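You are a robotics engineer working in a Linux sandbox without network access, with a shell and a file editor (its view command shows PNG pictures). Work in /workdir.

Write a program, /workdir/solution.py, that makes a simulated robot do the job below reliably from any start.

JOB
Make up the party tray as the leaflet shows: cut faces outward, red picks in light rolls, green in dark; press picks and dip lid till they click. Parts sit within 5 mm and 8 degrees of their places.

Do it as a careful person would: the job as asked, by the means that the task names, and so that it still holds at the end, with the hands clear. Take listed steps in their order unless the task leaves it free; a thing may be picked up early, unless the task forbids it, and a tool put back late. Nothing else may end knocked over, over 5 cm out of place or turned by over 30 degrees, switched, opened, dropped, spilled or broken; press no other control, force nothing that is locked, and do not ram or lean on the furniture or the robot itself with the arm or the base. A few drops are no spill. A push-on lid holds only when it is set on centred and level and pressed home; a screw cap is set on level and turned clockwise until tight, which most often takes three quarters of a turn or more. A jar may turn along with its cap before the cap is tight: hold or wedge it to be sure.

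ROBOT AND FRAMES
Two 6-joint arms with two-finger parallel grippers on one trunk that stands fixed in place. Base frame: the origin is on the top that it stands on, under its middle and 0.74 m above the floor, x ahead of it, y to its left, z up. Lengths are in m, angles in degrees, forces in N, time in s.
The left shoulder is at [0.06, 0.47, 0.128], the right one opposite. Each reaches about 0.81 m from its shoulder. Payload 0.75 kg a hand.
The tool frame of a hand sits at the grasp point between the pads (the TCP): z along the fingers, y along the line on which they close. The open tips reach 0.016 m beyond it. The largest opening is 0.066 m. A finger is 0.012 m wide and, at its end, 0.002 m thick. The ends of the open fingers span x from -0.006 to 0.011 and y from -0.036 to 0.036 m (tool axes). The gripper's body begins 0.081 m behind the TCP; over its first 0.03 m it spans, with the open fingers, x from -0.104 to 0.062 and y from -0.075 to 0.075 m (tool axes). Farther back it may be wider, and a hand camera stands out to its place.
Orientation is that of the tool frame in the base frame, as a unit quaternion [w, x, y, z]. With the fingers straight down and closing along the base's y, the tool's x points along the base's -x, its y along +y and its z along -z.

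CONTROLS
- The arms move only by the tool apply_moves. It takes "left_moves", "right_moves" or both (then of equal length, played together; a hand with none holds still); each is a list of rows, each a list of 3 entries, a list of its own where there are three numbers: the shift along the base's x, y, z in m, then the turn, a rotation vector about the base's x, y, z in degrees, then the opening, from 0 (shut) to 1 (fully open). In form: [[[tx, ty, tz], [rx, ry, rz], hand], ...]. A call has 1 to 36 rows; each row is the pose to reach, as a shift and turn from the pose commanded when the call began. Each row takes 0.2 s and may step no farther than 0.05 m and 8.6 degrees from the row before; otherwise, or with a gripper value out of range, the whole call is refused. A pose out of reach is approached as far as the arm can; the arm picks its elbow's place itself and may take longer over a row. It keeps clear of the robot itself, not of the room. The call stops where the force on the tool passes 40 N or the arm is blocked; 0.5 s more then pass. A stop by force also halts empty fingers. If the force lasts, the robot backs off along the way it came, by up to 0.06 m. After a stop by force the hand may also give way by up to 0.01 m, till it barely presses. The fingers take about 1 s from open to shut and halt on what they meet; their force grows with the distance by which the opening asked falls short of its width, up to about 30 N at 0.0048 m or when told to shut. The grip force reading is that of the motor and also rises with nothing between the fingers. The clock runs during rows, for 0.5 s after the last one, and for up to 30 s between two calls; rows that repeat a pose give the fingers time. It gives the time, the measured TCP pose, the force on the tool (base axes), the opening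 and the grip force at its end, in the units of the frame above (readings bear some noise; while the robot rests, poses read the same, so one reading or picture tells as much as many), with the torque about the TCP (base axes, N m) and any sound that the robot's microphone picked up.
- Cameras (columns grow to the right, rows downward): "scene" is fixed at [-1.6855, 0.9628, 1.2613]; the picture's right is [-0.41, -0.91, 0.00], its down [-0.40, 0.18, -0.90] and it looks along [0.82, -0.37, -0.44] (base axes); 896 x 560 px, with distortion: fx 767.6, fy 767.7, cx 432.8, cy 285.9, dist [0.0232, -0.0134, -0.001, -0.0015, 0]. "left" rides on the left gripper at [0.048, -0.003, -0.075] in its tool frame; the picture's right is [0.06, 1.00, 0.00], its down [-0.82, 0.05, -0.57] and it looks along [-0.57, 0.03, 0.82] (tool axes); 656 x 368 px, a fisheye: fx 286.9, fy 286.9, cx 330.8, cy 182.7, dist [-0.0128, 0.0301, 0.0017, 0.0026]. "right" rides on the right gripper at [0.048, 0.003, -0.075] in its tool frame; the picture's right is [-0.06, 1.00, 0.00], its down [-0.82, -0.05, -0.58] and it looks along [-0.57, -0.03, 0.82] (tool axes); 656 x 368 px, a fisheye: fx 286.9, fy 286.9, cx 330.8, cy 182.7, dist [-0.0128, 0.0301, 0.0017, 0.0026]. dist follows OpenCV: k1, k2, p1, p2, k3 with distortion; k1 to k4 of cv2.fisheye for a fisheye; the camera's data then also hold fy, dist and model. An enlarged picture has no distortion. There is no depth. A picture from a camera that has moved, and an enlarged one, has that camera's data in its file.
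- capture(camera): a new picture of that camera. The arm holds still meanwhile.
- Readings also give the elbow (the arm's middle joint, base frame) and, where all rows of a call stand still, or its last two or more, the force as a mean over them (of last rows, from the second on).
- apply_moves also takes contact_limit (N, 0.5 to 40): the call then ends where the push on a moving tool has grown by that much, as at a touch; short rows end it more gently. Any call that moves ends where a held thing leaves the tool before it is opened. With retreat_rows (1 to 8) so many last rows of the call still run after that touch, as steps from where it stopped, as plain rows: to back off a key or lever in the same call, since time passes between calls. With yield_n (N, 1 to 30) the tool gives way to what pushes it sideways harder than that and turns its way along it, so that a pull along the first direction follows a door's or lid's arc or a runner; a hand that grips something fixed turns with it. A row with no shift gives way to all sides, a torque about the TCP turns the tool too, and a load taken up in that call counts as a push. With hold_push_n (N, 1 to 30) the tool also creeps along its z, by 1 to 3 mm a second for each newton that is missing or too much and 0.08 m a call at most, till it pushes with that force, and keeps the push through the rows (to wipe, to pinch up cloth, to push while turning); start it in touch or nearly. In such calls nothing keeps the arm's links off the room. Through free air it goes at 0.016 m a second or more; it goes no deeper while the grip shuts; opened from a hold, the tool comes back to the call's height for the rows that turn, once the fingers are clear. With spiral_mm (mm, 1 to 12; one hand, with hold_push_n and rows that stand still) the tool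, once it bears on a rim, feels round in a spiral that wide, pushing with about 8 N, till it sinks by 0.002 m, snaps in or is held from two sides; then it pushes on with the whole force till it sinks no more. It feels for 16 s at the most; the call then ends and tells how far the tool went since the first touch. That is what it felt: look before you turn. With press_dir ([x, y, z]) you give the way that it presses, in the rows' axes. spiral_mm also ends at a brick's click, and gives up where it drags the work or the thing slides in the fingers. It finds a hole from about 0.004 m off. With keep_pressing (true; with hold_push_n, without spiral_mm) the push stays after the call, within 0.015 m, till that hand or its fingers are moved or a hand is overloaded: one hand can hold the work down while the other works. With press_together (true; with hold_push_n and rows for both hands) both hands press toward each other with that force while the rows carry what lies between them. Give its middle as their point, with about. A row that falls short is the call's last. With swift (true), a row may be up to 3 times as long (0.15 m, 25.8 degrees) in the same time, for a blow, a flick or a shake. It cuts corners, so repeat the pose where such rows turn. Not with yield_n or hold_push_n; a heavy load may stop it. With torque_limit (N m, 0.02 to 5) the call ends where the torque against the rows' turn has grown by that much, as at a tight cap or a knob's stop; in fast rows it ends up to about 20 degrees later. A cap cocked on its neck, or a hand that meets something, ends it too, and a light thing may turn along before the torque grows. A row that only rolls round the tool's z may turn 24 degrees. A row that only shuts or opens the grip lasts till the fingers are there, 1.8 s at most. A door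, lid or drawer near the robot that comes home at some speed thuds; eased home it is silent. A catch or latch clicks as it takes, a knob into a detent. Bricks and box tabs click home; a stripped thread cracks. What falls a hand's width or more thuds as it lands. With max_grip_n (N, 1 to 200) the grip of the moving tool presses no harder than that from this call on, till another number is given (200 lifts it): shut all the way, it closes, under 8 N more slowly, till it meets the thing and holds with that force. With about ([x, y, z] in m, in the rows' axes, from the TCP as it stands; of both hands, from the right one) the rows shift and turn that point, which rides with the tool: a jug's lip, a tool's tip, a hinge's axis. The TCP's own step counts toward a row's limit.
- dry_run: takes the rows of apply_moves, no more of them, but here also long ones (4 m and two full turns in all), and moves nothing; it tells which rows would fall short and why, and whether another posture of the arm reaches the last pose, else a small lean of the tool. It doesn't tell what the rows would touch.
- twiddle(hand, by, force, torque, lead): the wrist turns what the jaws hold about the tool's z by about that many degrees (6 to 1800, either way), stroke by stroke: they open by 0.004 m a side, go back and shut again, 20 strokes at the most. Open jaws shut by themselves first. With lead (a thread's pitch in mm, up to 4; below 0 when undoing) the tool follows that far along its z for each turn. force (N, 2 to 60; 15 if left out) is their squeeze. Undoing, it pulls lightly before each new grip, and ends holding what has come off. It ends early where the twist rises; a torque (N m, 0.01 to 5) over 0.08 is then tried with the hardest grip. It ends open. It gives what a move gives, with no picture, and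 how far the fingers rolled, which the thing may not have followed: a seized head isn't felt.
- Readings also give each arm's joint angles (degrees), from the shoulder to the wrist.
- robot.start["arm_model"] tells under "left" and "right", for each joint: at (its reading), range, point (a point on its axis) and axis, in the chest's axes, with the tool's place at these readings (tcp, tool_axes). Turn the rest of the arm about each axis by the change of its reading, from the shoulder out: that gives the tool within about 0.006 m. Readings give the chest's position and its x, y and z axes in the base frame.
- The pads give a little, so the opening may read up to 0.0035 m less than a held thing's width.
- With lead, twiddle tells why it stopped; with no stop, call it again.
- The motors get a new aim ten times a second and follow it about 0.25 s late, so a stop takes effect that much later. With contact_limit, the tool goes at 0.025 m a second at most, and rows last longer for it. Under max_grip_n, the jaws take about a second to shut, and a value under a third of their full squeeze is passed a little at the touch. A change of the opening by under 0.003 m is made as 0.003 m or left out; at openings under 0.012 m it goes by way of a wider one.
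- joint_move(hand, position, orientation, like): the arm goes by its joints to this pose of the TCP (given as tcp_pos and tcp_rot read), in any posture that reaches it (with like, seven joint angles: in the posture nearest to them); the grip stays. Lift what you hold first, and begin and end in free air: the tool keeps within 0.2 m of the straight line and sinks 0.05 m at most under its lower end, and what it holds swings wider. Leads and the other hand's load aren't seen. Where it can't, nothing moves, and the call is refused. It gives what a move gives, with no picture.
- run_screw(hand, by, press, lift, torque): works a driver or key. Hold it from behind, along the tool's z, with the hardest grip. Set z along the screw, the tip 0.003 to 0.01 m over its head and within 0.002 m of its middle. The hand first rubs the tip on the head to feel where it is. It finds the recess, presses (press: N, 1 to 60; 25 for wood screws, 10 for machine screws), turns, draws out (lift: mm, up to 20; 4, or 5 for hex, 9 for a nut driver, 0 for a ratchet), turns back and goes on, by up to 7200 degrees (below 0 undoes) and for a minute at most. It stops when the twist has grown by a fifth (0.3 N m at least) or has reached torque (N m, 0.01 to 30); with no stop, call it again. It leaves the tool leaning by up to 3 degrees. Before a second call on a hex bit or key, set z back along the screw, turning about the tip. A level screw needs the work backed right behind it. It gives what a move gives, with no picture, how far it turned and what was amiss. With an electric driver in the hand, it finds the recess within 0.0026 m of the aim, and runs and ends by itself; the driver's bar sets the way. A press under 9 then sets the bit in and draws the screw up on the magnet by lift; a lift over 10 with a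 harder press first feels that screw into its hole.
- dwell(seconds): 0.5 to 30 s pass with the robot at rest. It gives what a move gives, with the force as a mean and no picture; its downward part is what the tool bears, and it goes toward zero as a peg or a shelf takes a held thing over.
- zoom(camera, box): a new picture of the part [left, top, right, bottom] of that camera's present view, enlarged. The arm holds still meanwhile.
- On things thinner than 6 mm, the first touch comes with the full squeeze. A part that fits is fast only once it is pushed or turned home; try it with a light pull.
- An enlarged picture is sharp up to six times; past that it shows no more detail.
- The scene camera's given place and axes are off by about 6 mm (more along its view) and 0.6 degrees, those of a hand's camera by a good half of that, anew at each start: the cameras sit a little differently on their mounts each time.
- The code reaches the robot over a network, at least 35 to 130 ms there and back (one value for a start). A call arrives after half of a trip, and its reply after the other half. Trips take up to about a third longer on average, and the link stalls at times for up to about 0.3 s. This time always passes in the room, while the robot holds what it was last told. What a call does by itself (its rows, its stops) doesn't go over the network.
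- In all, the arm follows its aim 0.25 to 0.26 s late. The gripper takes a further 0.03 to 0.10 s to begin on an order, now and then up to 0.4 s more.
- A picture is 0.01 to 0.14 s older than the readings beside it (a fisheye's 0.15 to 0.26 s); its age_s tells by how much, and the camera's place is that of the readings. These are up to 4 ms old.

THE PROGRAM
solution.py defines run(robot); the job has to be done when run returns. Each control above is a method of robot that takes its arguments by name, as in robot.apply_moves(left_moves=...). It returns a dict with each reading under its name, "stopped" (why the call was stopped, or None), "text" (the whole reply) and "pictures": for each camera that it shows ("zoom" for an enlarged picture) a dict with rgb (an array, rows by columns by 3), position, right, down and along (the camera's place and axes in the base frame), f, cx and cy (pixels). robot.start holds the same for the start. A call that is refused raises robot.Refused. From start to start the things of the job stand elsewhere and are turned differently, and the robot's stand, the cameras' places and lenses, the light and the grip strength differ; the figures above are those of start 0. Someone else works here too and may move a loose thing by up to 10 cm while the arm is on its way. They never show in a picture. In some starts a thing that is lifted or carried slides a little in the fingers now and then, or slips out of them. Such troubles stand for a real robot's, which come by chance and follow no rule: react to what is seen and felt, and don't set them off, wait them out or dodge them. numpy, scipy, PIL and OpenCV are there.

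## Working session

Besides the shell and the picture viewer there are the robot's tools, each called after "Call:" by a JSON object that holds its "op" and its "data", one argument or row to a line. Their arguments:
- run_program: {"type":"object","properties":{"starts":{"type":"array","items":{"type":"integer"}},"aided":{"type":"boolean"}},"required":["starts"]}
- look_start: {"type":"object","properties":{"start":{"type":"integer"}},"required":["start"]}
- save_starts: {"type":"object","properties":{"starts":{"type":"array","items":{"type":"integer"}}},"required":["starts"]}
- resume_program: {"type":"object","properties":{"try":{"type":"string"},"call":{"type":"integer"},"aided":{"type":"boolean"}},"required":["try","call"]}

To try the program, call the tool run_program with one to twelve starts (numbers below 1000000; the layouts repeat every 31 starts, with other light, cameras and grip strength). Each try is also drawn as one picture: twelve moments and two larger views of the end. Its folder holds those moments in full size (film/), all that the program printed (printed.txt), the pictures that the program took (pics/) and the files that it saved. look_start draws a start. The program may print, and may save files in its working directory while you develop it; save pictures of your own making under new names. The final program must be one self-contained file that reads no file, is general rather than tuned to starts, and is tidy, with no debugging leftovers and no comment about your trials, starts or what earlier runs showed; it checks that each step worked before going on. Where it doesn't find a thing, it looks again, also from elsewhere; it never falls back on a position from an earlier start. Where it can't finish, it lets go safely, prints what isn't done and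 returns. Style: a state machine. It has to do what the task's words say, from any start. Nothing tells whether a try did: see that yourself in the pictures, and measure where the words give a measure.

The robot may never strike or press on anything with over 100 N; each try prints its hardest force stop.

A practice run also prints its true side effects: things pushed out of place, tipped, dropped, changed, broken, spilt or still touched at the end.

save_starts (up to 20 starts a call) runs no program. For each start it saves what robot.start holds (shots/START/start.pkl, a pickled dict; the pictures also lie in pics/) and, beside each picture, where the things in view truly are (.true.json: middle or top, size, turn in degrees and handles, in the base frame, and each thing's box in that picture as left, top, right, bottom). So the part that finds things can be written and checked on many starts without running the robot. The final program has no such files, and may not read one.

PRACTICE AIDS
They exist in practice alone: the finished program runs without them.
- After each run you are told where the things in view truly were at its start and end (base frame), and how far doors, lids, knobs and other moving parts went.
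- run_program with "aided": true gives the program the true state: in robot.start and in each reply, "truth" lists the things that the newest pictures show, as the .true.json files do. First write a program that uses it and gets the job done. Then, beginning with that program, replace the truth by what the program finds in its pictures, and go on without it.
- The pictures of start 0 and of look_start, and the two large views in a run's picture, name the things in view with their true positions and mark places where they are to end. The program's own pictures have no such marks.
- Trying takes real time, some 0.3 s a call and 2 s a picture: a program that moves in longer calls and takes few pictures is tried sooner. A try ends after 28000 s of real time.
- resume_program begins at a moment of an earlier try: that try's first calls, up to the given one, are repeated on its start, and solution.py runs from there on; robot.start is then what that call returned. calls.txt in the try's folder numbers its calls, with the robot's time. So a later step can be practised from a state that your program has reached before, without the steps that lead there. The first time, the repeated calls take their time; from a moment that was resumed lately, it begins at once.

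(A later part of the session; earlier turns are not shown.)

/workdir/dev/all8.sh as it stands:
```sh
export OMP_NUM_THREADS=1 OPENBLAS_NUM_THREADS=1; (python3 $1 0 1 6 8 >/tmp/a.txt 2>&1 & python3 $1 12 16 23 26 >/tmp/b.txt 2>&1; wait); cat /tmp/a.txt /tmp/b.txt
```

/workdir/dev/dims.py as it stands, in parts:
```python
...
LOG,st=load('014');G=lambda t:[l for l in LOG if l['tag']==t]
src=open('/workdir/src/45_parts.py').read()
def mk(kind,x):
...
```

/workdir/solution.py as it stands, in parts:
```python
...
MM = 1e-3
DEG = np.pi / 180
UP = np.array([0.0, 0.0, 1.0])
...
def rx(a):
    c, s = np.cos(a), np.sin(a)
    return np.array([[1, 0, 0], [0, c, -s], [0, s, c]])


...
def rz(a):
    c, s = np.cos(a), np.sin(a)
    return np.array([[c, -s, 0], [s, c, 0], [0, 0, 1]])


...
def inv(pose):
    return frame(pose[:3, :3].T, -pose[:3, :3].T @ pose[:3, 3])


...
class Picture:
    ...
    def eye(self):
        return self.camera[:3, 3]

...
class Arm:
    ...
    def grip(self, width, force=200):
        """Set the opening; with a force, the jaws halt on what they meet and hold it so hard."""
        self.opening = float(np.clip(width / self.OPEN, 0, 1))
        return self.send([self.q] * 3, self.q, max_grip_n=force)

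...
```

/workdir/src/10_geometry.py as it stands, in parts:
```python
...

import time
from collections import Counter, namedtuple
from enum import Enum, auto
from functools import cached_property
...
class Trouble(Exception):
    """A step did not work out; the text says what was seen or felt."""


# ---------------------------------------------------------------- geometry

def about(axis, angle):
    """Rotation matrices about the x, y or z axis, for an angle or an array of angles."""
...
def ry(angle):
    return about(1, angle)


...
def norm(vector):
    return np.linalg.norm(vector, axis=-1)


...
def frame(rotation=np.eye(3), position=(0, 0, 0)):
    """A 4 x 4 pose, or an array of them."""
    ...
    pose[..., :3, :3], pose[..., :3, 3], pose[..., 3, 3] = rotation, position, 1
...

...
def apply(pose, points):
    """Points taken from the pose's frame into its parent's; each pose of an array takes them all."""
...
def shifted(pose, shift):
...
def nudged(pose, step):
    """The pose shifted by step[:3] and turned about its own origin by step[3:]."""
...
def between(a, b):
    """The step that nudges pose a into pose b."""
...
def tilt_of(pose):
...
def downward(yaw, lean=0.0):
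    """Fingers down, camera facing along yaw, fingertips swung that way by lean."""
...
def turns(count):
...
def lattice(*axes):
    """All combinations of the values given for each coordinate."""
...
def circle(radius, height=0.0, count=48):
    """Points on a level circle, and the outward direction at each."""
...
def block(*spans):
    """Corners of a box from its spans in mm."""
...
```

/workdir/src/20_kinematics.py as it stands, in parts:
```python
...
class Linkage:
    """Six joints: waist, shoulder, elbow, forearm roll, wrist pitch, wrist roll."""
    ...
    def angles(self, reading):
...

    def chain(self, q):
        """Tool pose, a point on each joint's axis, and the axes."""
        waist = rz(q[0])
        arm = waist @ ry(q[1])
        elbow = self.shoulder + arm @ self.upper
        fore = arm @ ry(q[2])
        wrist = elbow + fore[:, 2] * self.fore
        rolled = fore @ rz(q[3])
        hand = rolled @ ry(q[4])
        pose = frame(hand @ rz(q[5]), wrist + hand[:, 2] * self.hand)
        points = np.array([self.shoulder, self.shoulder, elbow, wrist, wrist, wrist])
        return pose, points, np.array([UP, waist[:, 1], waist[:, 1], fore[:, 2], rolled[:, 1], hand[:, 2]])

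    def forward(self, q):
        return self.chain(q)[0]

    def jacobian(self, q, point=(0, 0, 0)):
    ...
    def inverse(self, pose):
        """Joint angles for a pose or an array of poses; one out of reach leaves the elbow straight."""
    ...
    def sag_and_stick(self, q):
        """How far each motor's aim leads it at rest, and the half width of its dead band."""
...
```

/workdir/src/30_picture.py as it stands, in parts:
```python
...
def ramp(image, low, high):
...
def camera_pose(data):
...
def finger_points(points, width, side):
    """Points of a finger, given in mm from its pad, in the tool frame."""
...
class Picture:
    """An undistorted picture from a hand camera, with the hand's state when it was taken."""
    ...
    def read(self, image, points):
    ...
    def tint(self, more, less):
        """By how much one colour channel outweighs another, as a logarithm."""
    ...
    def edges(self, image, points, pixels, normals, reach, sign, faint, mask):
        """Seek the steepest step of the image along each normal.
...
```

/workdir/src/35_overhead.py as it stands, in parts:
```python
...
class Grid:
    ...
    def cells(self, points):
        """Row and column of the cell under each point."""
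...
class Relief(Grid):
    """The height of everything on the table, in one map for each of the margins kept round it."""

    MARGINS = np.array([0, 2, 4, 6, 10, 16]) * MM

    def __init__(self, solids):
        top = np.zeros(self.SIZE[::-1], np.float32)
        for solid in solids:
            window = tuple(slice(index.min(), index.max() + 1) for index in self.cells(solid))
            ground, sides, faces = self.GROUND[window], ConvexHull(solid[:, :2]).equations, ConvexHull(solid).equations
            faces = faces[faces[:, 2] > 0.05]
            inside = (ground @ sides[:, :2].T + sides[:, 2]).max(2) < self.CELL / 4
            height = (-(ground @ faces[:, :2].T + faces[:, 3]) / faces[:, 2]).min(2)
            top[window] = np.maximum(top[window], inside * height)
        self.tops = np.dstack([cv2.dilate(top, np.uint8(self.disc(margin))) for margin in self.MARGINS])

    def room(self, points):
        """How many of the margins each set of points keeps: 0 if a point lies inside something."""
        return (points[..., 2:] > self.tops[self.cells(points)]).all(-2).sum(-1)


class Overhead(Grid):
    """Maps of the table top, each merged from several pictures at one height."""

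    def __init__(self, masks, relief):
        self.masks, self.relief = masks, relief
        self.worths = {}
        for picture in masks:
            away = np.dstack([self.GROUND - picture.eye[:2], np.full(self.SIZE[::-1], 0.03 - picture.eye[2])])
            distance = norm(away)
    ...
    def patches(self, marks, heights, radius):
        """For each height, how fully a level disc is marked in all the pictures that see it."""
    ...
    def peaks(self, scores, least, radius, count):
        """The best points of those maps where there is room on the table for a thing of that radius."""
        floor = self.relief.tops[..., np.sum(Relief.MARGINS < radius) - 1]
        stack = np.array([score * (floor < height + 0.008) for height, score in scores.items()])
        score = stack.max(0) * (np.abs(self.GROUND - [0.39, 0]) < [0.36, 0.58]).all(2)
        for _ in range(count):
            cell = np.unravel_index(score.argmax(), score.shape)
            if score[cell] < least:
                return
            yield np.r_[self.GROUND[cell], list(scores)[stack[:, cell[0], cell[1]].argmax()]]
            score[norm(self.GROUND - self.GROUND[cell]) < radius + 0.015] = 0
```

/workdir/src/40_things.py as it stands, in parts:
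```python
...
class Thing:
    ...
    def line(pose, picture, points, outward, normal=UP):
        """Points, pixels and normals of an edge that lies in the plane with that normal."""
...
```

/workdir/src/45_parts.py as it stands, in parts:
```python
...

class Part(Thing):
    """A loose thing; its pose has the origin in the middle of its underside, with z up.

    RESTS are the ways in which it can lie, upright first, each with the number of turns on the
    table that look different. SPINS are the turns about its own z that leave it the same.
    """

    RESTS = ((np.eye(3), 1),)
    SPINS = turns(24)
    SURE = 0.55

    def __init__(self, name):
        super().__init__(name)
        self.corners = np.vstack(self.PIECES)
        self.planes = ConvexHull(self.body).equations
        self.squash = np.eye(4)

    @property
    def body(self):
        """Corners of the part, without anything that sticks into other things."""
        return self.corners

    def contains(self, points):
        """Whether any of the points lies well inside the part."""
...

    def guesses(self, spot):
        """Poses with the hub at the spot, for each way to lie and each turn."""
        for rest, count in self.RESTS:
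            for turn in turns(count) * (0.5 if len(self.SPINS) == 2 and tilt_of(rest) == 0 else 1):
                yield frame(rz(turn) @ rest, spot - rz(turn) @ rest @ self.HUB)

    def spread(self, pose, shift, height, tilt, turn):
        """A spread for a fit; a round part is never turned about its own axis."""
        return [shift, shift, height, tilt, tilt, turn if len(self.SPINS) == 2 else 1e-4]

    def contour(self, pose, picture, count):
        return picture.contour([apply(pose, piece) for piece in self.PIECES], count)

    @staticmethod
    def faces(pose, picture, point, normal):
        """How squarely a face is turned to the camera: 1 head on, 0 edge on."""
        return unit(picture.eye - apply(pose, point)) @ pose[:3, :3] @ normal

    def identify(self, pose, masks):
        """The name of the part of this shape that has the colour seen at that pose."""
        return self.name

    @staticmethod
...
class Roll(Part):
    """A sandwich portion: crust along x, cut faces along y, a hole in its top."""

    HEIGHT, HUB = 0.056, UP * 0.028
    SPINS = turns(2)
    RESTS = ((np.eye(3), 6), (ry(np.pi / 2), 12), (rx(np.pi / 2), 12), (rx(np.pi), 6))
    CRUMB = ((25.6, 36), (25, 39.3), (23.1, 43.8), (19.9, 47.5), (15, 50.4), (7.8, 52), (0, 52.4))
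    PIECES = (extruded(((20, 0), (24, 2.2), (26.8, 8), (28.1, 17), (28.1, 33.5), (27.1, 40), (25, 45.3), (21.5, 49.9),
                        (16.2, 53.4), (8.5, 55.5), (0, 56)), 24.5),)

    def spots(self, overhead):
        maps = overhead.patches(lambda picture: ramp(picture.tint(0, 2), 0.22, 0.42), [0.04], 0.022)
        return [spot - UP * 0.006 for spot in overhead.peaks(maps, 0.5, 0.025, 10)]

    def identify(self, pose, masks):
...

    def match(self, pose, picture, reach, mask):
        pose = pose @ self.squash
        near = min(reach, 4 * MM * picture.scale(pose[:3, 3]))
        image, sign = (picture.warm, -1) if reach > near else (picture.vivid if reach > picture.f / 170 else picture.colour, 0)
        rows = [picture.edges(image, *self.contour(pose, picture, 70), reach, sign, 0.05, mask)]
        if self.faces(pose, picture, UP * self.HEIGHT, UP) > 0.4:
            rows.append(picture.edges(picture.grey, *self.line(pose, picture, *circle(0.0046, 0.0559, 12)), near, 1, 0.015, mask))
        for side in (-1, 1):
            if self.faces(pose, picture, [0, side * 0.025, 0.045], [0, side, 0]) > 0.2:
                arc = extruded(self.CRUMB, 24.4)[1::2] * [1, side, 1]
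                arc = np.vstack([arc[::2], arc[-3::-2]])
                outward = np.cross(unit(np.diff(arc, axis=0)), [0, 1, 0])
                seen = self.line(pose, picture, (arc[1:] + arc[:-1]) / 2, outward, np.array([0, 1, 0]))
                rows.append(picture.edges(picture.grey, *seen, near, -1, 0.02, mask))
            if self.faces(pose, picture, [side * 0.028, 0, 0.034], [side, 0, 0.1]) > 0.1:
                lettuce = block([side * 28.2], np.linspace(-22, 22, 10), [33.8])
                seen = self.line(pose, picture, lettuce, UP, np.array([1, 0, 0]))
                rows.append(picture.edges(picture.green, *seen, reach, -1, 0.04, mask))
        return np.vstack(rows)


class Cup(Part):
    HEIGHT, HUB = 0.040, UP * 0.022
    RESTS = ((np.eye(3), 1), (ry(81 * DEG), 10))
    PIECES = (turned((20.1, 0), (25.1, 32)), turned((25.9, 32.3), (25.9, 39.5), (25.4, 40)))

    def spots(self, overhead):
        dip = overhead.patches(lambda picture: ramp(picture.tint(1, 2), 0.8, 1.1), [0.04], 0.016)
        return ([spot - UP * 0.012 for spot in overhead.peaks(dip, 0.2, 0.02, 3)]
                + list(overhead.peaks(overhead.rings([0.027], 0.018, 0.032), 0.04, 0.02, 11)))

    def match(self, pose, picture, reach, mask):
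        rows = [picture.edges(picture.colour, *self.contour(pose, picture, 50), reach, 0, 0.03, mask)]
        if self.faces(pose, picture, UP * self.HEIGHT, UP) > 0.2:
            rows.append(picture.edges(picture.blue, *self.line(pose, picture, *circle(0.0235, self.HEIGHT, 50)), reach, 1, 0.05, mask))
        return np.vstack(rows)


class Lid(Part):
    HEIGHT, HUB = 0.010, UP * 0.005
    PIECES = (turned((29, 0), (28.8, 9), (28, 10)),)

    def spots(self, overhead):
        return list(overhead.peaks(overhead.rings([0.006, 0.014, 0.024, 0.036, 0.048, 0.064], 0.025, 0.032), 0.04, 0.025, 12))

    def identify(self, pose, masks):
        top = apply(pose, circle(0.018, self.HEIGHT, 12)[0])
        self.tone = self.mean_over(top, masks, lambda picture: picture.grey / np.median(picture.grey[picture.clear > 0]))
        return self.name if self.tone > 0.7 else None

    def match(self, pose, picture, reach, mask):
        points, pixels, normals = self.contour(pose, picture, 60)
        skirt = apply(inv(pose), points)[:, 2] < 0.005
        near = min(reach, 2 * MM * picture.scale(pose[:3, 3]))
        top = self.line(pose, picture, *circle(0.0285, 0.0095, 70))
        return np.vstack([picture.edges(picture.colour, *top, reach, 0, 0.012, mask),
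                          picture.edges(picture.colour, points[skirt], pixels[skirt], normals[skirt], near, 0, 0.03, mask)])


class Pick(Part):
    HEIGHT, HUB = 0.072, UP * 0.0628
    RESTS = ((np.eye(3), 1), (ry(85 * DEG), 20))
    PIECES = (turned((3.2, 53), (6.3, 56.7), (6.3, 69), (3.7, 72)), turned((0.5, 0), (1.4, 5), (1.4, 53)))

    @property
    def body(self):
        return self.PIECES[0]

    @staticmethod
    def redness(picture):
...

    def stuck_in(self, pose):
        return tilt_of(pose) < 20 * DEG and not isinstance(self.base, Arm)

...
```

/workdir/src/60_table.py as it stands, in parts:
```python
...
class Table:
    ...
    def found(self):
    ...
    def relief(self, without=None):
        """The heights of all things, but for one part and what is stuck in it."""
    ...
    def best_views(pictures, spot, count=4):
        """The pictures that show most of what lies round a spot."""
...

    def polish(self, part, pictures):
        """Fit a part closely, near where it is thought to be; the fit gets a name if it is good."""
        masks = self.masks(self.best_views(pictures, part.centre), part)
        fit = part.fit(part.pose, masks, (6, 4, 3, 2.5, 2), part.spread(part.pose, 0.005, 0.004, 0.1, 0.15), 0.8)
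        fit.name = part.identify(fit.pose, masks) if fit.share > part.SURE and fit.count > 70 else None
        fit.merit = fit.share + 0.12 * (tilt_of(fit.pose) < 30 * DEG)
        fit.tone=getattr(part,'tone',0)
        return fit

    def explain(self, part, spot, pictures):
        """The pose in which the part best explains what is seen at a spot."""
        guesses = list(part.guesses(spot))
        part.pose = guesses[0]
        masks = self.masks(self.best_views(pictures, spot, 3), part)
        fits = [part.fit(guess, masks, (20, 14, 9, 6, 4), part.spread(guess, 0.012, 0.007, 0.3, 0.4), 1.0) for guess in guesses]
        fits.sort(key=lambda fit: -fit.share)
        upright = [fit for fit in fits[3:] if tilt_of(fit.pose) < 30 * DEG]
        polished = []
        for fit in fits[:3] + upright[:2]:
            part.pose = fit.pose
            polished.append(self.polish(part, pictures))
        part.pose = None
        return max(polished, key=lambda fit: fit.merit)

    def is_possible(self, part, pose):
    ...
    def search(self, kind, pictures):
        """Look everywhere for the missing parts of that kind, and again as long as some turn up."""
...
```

View /workdir/v/a.png

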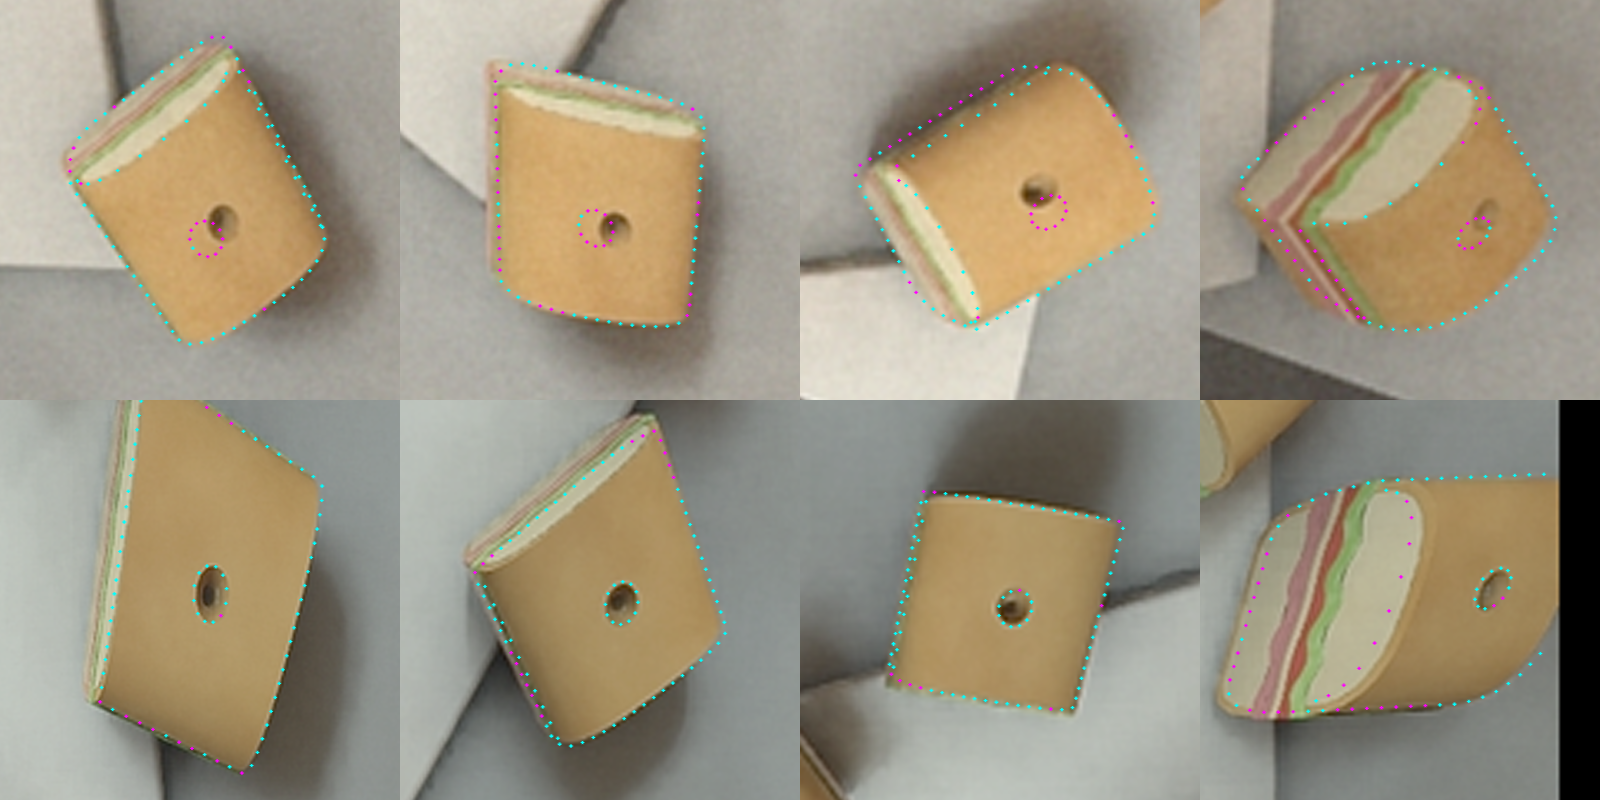

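```bash
cd /workdir && python3 - <<'EOF'
s=open('src/45_parts.py').read()
s=s.replace('''            rows.append(picture.edges(picture.grey, *self.line(pose, picture, *circle(0.0046, 0.0559, 12)), near, 1, 0.015, mask))
''','''            rows.append(self.hole(pose, picture, reach, mask))
''')
s=s.replace('''    def match(self, pose, picture, reach, mask):
        pose = pose @ self.squash
''','''    def hole(self, pose, picture, reach, mask):
        """Edges of the hole, sought round the patch of the crust that stands out most."""
        offsets, scale = np.arange(-11, 11.1, 0.5) * MM, picture.scale(apply(pose, UP * self.HEIGHT))
        crust = lattice(offsets, offsets, [0.0555]).reshape(len(offsets), -1, 3)
        patch = np.log(picture.read(picture.colour, apply(pose, crust)) + 8)
        odd = cv2.blur(norm(patch - np.median(patch, (0, 1))), (13, 13)) * (norm(crust[..., :2]) < 3 * reach / scale)
        sought = reach > picture.f / 170 and picture.read(mask, apply(pose, crust)).all()
        shift = crust.reshape(-1, 3)[odd.argmax()] * [1, 1, 0] * sought
        ring = self.line(pose @ frame(position=shift), picture, *circle(0.0046, 0.0559, 20))
        rows = picture.edges(picture.grey, *ring, min(reach, 2.5 * MM * scale), 1, 0.015, mask)
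        rows[:, :3] -= pose[:3, :3] @ shift
        return rows

    def match(self, pose, picture, reach, mask):
        pose = pose @ self.squash
''')
open('src/45_parts.py','w').write(s)
s=open('src/60_table.py').read()
s=s.replace('''        upright = [fit for fit in fits[3:] if tilt_of(fit.pose) < 30 * DEG]
        polished = []
        for fit in fits[:3] + upright[:2]:
            part.pose = fit.pose
            polished.append(self.polish(part, pictures))
        part.pose = None
        return max(polished, key=lambda fit: fit.merit)
''','''        upright = [fit for fit in fits[3:] if tilt_of(fit.pose) < 30 * DEG]
        best = self.polish(part, pictures, [fit.pose for fit in fits[:3] + upright[:2]])
        if best.name:
            best = self.polish(part, pictures, part.rocked(best.pose))
        part.pose = None
        return best
''')
old=s[s.index('    def polish(self'):s.index('    def explain(self')]
new='''    def polish(self, part, pictures, guesses):
        """The best close fit of a part from those guesses; it gets the part's name if it is good."""
        part.pose = guesses[0]
        masks = self.masks(self.best_views(pictures, part.centre), part)
        fits = [part.fit(guess, masks, (6, 4, 3, 2.5, 2), part.spread(guess, 0.005, 0.004, 0.1, 0.15), 0.8) for guess in guesses]
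        for fit in fits:
            fit.merit = fit.share + 0.12 * (tilt_of(fit.pose) < 30 * DEG)
        fit = max(fits, key=lambda fit: fit.merit)
        fit.name = part.identify(fit.pose, masks) if fit.share > part.SURE and fit.count > 70 else None
        fit.tone=getattr(part,'tone',0)
        return fit

'''
s=s.replace(old,new)
open('src/60_table.py','w').write(s)
s=open('src/45_parts.py').read()
s=s.replace('''    def spread(self, pose, shift, height, tilt, turn):
        """A spread for a fit;''','''    def rocked(self, pose):
        """The pose itself, and the same tilted a little about the hub to each side."""
        hub = frame(position=self.HUB)
        return [pose] + [pose @ hub @ frame(rz(turn) @ rx(11 * DEG) @ rz(-turn)) @ inv(hub) for turn in turns(4)]

    def spread(self, pose, shift, height, tilt, turn):
        """A spread for a fit;''')
s=s.replace('''    def stuck_in(self, pose):''','''    def rocked(self, pose):
        return [pose] if self.stuck_in(pose) else super().rocked(pose)

    def stuck_in(self, pose):''')
open('src/45_parts.py','w').write(s)
EOF
K=Roll, bash dev/all8.sh dev/t3.py
```

```text
START 0
Roll 10 s 0.96/390/l/0 0.91/398/d/1 0.87/368/l/0 0.86/307/l/0 0.86/354/d/13 0.79/345/d/17 0.37/150/-/12 0.37/147/-/13
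START 1
Roll 19 s 0.95/379/l/0 0.94/369/d/1 0.91/370/d/1 0.89/308/l/24 0.86/385/l/1 0.86/321/d/20 0.38/104/-/22 0.33/110/-/28
START 6
Roll 10 s 0.95/352/l/0 0.90/290/d/1 0.83/344/d/16 0.82/325/l/2 0.80/235/l/1 0.79/249/d/1 0.37/147/-/18 0.31/128/-/19
START 8
Roll 10 s 0.96/377/d/1 0.93/384/l/0 0.91/307/l/15 0.90/372/d/1 0.89/391/d/20 0.89/319/l/0 0.38/152/-/16 0.34/146/-/11
START 12
Roll 10 s 0.97/363/l/15 0.96/376/d/1 0.90/362/l/1 0.83/355/d/15 0.81/339/l/1 0.80/237/d/1 0.38/158/-/15 0.38/152/-/11
START 16
Roll 11 s 0.96/367/l/2 0.93/369/l/17 0.91/379/d/1 0.91/381/d/14 0.89/341/l/19 0.86/368/d/1 0.39/169/-/8 0.30/125/-/14
START 23
Roll 11 s 0.95/415/l/25 0.91/400/l/12 0.91/374/l/2 0.89/332/d/1 0.87/369/d/0 0.83/259/d/13 0.43/164/-/5 0.38/147/-/9
START 26
Roll 10 s 0.94/359/d/2 0.93/263/l/12 0.88/329/l/13 0.87/351/d/0 0.81/302/d/2 0.77/334/l/11 0.44/166/-/12 0.38/147/-/25
    light roll [4.8 5.  0.4] 12 14
```

```bash
cd /workdir
python3 - <<'EOF'
s=open('src/20_kinematics.py').read()
old=s[s.index('    def chain(self'):s.index('    def forward')]
new='''    def chain(self, q):
        """Tool pose, a point on each joint's axis, and the axes, for one set of angles or many."""
        q = np.moveaxis(q, -1, 0)
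        waist = rz(q[0])
        arm = waist @ ry(q[1])
        elbow = self.shoulder + arm @ self.upper
        fore = arm @ ry(q[2])
        wrist = elbow + fore[..., 2] * self.fore
        rolled = fore @ rz(q[3])
        hand = rolled @ ry(q[4])
        pose = frame(hand @ rz(q[5]), wrist + hand[..., 2] * self.hand)
        points = np.broadcast_arrays(self.shoulder, self.shoulder, elbow, wrist, wrist, wrist)
        axes = waist[..., 2], waist[..., 1], waist[..., 1], fore[..., 2], rolled[..., 1], hand[..., 2]
        return pose, np.array(points), np.array(axes)

'''
s=s.replace(old,new)
open('src/20_kinematics.py','w').write(s)

s=open('src/35_overhead.py').read()
s=s.replace("np.array([0, 2, 4, 6, 10, 16]) * MM","np.array([0, 2, 4, 6, 10, 16, 24]) * MM")
old=s[s.index('    def room(self'):s.index('class Overhead')]
new='''    def under(self, points, margin=0.0):
        """The greatest height within that margin of each point."""
        return self.tops[self.cells(points)][..., np.sum(self.MARGINS <= margin) - 1]

    def room(self, points, caution=1.0):
        """How many of the margins each set of points keeps: 0 if a point lies inside something.

        Caution is the share of a margin that a point also has to keep from what lies under it.
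        """
        above = points[..., 2:] - self.tops[self.cells(points)]
        return (above > np.multiply.outer(caution, self.MARGINS)).all(-2).sum(-1)


'''
s=s.replace(old,new)
s=s.replace('''        floor = self.relief.tops[..., np.sum(Relief.MARGINS < radius) - 1]
''','''        floor = self.relief.under(self.GROUND, 0.8 * radius)
''')
open('src/35_overhead.py','w').write(s)

s=open('src/45_parts.py').read()
s=s.replace('''class Part(Thing):
    """A loose thing; its pose has the origin in the middle of its underside, with z up.

    RESTS are the ways in which it can lie, upright first, each with the number of turns on the
    table that look different. SPINS are the turns about its own z that leave it the same.
    """

    RESTS = ((np.eye(3), 1),)
    SPINS = turns(24)
    SURE = 0.55
''','''# A way to hold a part: the turn of the fingers about its z in degrees, and in mm the height on the
# part that meets the pads, how far down the fingers that is, the opening before and while it is held.
Grip = namedtuple("Grip", "turn height depth opening width cost")


class Part(Thing):
    """A loose thing; its pose has the origin in the middle of its underside, with z up.

    RESTS are the ways in which it can lie, upright first, each with the number of turns on the
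    table that look different. SPINS are the turns about its own z that leave it the same.
    SINK is how deep it goes into its place, and PROUD how much of that may be left to a press.
    """

    RESTS = ((np.eye(3), 1),)
    SPINS = turns(24)
    SINK, PROUD = 0.007, 0.0
''')
s=s.replace('''    def guesses(self, spot):''','''    def holds(self, grip):
        """Tool poses in the part's frame for a grip, one for each lean about the line of closing."""
        rotations = downward(grip.turn * DEG, turns(72))
        return frame(rotations, UP * grip.height * MM - rotations @ [Arm.TIP[0], 0, grip.depth * MM])

    def awkward(self, holds):
        """What each of those holds costs, whatever the pose of the part."""
        return np.zeros(len(holds))

    def squeeze(self, grip=None, width=None):
        """Take note that the fingers press the part to that width, or that they have let it go."""

    def guesses(self, spot):''')
s=s.replace("        self.squash = np.eye(4)\n","")
s=s.replace('''    SPINS = turns(2)
''','''    SPINS, FORCE = turns(2), 4
    GRIPS = Grip(0, 38, 8, 66, 44.7, 0), Grip(0, 38, 8, 58, 44.7, 0.8), Grip(90, 29, 8, 66, 52, 1.5)
''')
s=s.replace('''    def spots(self, overhead):
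        maps = overhead.patches(lambda picture: ramp(picture.tint(0, 2)''','''    def __init__(self, name):
        super().__init__(name)
        self.squash = np.eye(4)

    def squeeze(self, grip=None, width=None):
        self.squash = np.eye(4)
        if grip:
            axis = 0 if grip.turn else 1
            self.squash[axis, axis] = min(1, width / np.ptp(self.corners[:, axis]))

    def spots(self, overhead):
        maps = overhead.patches(lambda picture: ramp(picture.tint(0, 2)''')
s=s.replace('''    HEIGHT, HUB = 0.040, UP * 0.022
''','''    HEIGHT, HUB = 0.040, UP * 0.022
    GRIPS, FORCE = (Grip(0, 35, 8, 66, 51.1, 0),), 8
''')
s=s.replace('''    HEIGHT, HUB = 0.010, UP * 0.005
''','''    HEIGHT, HUB, PROUD = 0.010, UP * 0.005, 0.002
    GRIPS, FORCE = (Grip(0, 2.5, 16.5, 66, 56.8, 0), Grip(0, 4, 16.5, 66, 56.8, 0.5)), 10
''')
s=s.replace('''    HEIGHT, HUB = 0.072, UP * 0.0628
''','''    HEIGHT, HUB, SINK, PROUD = 0.072, UP * 0.0628, 0.030, 0.022
    GRIPS, FORCE = (Grip(0, 63, 11, 34, 11.7, 0), Grip(0, 63, 14.5, 26, 11.7, 1.5)), 25
''')
s=s.replace('''    @staticmethod
    def redness(picture):''','''    def awkward(self, holds):
        """The bead hides the point from a camera that looks down the shaft."""
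        return 3 * ramp(-norm(apply(holds, Arm.EYE)[:, :2]), -0.035, -0.015)

    @staticmethod
    def redness(picture):''')
open('src/45_parts.py','w').write(s)
EOF
cat > src/50_arm.py <<'EOF'
# --------------------------------------------------------------------- arm

class Arm:
    """One arm: poses are true poses, corrected by what the calibration has found."""

    OPEN, TIP, EYE = 0.066, np.array([0.0038, 0.0, 0.0165]), np.array([0.048, 0.0, -0.075])
    NEAR, WIDE = [150, 0, 510, 200], [110, 0, 550, 120]

    def __init__(self, robot, side):
        self.robot, self.side = robot, side
        self.sign = 1 if side == "left" else -1
        self.links = Linkage(robot.start, side)
        self.offset = np.zeros(6)
        self.slack = np.zeros(6)
        self.opening = 1.0
        self.clicked = False
        self.balance = np.ones(3, np.float32)
        self.read(robot.start)
        self.mount = inv(self.pose) @ camera_pose(robot.start["pictures"][side])

    @staticmethod
    def shape(width):
        """Points on the fingers, rail, motor mount, camera and wrist, in the tool frame."""
        z = np.r_[16.5, 13, np.arange(8, -82, -8)]
        back, front, thick = (np.interp(z, [-81, -28, -15, 16.5], sizes) for sizes in (
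            [-25, -16.5, -12.5, -2], [25, 19, 16, 9.5], [42, 18, 12.5, 2.5]))
        finger = np.vstack([np.c_[back + (front - back) * x, thick * y, z] for x, y in lattice([0, 0.33, 0.67, 1], [0, 1])])
        body = (block(np.linspace(-35, 35, 7), np.linspace(-75, 75, 13), [-81]), block((-35, 0, 35), (-75, -40, 40, 75), [-125]),
                block(np.linspace(-104, -45, 6), np.linspace(-30, 30, 6), [-81]), block([-104], (-30, 0, 30), [-125]),
                block((30, 42, 54, 66), np.linspace(-25, 25, 6), [-66]), block([66], np.linspace(-25, 25, 6), (-83, -100)),
                circle(0.04, -0.16, 8)[0], circle(0.04, -0.2, 8)[0])
        return np.vstack([finger_points(finger, width, -1), finger_points(finger, width, 1), *body])

    def read(self, reply):
        """Merge the joint and pose readings into fine joint angles, and listen for a click."""
        q = self.links.angles(reply[self.side + "_joint angles"])
        w, x, y, z = reply[self.side + "_tcp_rot"]
        pose = frame(Rotation.from_quat([x, y, z, w]).as_matrix(), reply[self.side + "_tcp_pos"])
        weight = np.repeat([1e4, 1400], 3)
        rows = np.vstack([self.links.jacobian(q) * weight[:, None], 1800 * np.eye(6)])
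        error = np.r_[between(self.links.forward(q), pose) * weight, np.zeros(6)]
        self.q = q + np.linalg.lstsq(rows, error, rcond=None)[0]
        self.width = reply[self.side + "_gripper_width"]
        self.force = np.array(reply[self.side + "_force"])
        self.clicked |= bool(re.search(r"heard:.*(snap|click)", reply.get("text", "")))

    def pose_at(self, q):
        return self.links.forward(q + self.offset)

    @property
    def pose(self):
        return self.pose_at(self.q)

    @property
    def aim(self):
        """Where the motors are taken to be aimed now."""
        return self.q + self.links.sag_and_stick(self.q)[0] + self.slack

    def solve(self, pose):
        """Joint readings that put the tool at a pose, or at each of many."""
        return self.links.inverse(pose) - self.offset

    def spare(self, pose):
        """How far the joints stay from their limits at a pose; below 0 it is out of reach."""
        q = self.solve(pose)
        return np.minimum(q - Linkage.LOW, Linkage.HIGH - q).min(-1)

    def station(self, x, y, z, yaw, lean):
        """A pose that is given for the left arm and mirrored for the right."""
        return frame(downward(self.sign * yaw * DEG, lean * DEG), [x, self.sign * y, z])

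    def send(self, aims, start, **options):
        """Play a list of motor aims, given the aim that holds now."""
        origin = self.links.forward(start)
        steps = [between(origin, self.links.forward(aim)) for aim in aims]
        rows = [[step[:3].tolist(), (step[3:] / DEG).tolist(), self.opening] for step in steps]
        try:
            reply = self.robot.apply_moves(**{self.side + "_moves": rows}, **options)
        except self.robot.Refused as refusal:
            raise Trouble(f"the {self.side} arm refused a move: {refusal}") from refusal
        self.read(reply)
        if reply["stopped"]:
            raise Stopped(f"the {self.side} arm stopped: {reply['stopped']}")

    def follow(self, path):
        """Run through joint positions, one a row, leading each motor by its sag and friction."""
        before, slack = self.q, self.slack
        aims, last = [], before
        for q in path:
            sag, stick = self.links.sag_and_stick(q)
            slack = np.clip(slack + 40 * (q - last), -stick, stick)
            aims.append(q + sag + slack)
            last = q
        self.send(aims + aims[-1:], self.aim)
        moved = self.q - before
        planned = np.abs(last - before) > 0.01 * DEG
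        self.slack = np.where(~planned & (np.abs(moved) > 0.1 * DEG), np.sign(moved) * stick, slack)

    def rows_between(self, a, b, speed):
        """How many rows it takes to swing from one joint position to another at that speed."""
        poses = self.links.forward(np.linspace(a, b, 9))
        steps = np.array([between(before, after) for before, after in zip(poses, poses[1:])])
        return 8 * max(norm(steps[:, :3]).max() / (0.2 * speed), norm(steps[:, 3:]).max() / (6 * DEG))

    def swing(self, goal, speed=0.16):
        """Go to joint positions along a straight line in joint space, easing in and out."""
        for left in range(int(np.ceil(self.rows_between(self.q, goal, speed) / 24 - 0.002)), 0, -1):
            start, end = self.q, self.q + (goal - self.q) / left
            count = int(np.ceil(self.rows_between(start, end, speed))) + 4
            pace = np.minimum(1, np.minimum(np.arange(1, count + 1), np.arange(count, 0, -1)) / 3)
            self.follow([start + (end - start) * t for t in np.cumsum(pace) / pace.sum()])

    def line(self, goal, speed=0.05):
        """Move the tool in a straight line."""
        start = self.pose
        step = between(start, goal)
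        count = int(np.clip(np.ceil(max(norm(step[:3]) / (0.2 * speed), norm(step[3:]) / (4 * DEG))), 2, 33))
        poses = np.array([nudged(start, step * t) for t in np.r_[np.arange(1, count) / count, 1 - 0.3 / count, 1]])
        if self.spare(poses).min() < -5 * DEG:
            raise Trouble(f"the {self.side} arm cannot reach along its line")
        self.follow(self.solve(poses))

    def trim(self, goal, point, within, height, tries=5):
        """Bring a point of the tool onto its goal, moving the sticky big joints only if need be."""
        for attempt in range(tries + 1):
            pose = self.pose
            error = np.r_[apply(goal, point) - apply(pose, point), between(pose, goal)[3:]]
            if attempt == tries or (norm(error[:2]) < within and abs(error[2]) < height and norm(error[3:]) < 1.2 * DEG):
                return error
            weight = 1 / np.array([within / 2, within / 2, height, 0.7 * DEG, 0.7 * DEG, 0.7 * DEG])
            jacobian = self.links.jacobian(self.q, point) * weight[:, None]
            free = np.ones(6, bool)
            for _ in range(2):
                step = np.zeros(6)
                rows = np.vstack([jacobian[:, free], np.diag(np.array([0.6, 1.0, 1.0, 0.3, 0.3, 0.3])[free]) / DEG])
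                step[free] = np.linalg.lstsq(rows, np.r_[error * weight, np.zeros(free.sum())], rcond=None)[0]
                free = np.abs(step) > np.array([0.06, 0.08, 0.12, 0.04, 0.04, 0.2]) * DEG
            self.follow([self.q + step * t for t in (0.3, 0.6, 0.85, 1)])

    def land(self, goal):
        """Come down lightly onto a pose at which something is met; gives the height that is left."""
        self.line(shifted(goal, -UP * MM), 0.025)
        gap = self.pose[2, 3] - goal[2, 3]
        if gap > 0.5 * MM and not self.clicked:
            self.line(shifted(self.pose, -UP * min(gap + MM, 3 * MM)), 0.025)
        return self.pose[2, 3] - goal[2, 3]

    def press(self, point):
        """Push that point of the tool down, harder step by step until it clicks, and ease off again."""
        rest = aim = self.aim
        per_newton = -self.links.jacobian(self.q, point)[2] / Linkage.STIFFNESS
        height = self.pose[2, 3]
        with suppress(Stopped):
            for force in range(5, 40, 4):
                if self.clicked or norm(self.force) > 36 or height - self.pose[2, 3] > 0.024:
                    break
                self.send(np.linspace(aim, rest + per_newton * force, 4)[[1, 2, 3, 3, 3]], aim)
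                aim = rest + per_newton * force
            self.send(np.linspace(aim, rest, 5)[1:], aim)

    def open(self, width):
        if abs(width / self.OPEN - self.opening) > 0.01:
            self.opening = min(width / self.OPEN, 1.0)
            self.send([self.q] * 3, self.q)

    def close(self, force):
        """Shut the fingers; they halt on what they meet and hold it with that force."""
        self.opening = 0.0
        self.send([self.q] * 5, self.q, max_grip_n=force)

    def photograph(self, box=NEAR):
        """An enlarged picture of part of the hand camera's view, once the picture has caught up."""
        time.sleep(0.25)
        data = self.robot.zoom(camera=self.side, box=box)["pictures"]["zoom"]
        return Picture(self, data["rgb"], data["f"], (data["cx"], data["cy"]))


EOF
python3 - <<'EOF'
s=open('/workdir/src/10_geometry.py').read()
s=s.replace("import time\nfrom collections import Counter, namedtuple\n","import re\nimport time\nfrom collections import Counter, namedtuple\nfrom contextlib import suppress\n")
s=s.replace('''    """A step did not work out; the text says what was seen or felt."""
''','''    """A step did not work out; the text says what was seen or felt."""


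class Stopped(Trouble):
    """The robot ended a move early."""
''')
open('/workdir/src/10_geometry.py','w').write(s)
EOF
cat src/60_table.py | sed -n 1,50p
```

```text
# --------------------------------------------------------------- the table

class Table:
    """What is known of the things on the table; a part that has not been found has no pose."""

    ROBOT = (turned((55, 0), (55, 900)), *(piece + [0.05, y, 0] for y in (-0.47, 0.47) for piece in (
        turned((115, 0), (115, 25)), turned((80, 0), (80, 200)))))

    def __init__(self):
        self.platter = Platter("platter")
        self.rack, self.board, self.leaflet = RackBoard("board with the picks"), Board("board"), Leaflet("leaflet")
        self.parts = [Cup("dip cup"), Lid("dip lid")] + [kind(name) for kind, name in (
            (Roll, "light roll"), (Roll, "dark roll"), (Pick, "red pick"), (Pick, "green pick")) for _ in range(3)]

    @property
    def found(self):
        return [part for part in self.parts if part.local is not None]

    def relief(self, without=None):
        """The heights of all things, but for one part and what is stuck in it."""
        things = [self.platter, self.rack, self.board, self.leaflet]
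        things += [part for part in self.found if without is None or without not in (part, part.base)]
        return Relief([*self.ROBOT, *(solid for thing in things for solid in thing.solids())])

    def mask(self, picture, thing=None):
        """What the picture may show of a thing: all but the fingers and the parts in front of it."""
        hidden = np.zeros_like(picture.clear)
        for part in self.found:
            behind = isinstance(thing, Part) and part.base is not thing and (
                norm(part.centre - picture.eye) > norm(thing.centre - picture.eye))
            if part is not thing and not behind and picture.depth(part.centre) > 0.04:
                for solid in part.solids():
                    hidden |= picture.outline(solid)
        return picture.clear & (cv2.dilate(hidden, np.ones((7, 7))) == 0)

    def masks(self, pictures, thing=None):
        return {picture: self.mask(picture, thing) for picture in pictures}

    @staticmethod
    def best_views(pictures, spot, count=4):
        """The pictures that show most of what lies round a spot."""
        ring = spot + circle(0.025, 0, 8)[0]
        worth = {picture: picture.read(picture.clear, ring).mean() ** 2 / norm(spot - picture.eye) for picture in pictures}
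        return [picture for picture in sorted(worth, key=worth.get)[::-1][:count] if worth[picture] > 0.8]

    def find_fixtures(self, pictures):
        masks, step = self.masks(pictures), 0.008
        places = lattice(np.arange(0.26, 0.45, step), np.arange(0.18, 0.46, step), np.arange(-15, 16, 3) * DEG)
        shares = [self.rack.locate(masks, np.vstack([places, places * [1, -1, 1]]))]
        shares.append(self.board.locate(masks, places * [1, -np.sign(self.rack.centre[1]), 1]))
```

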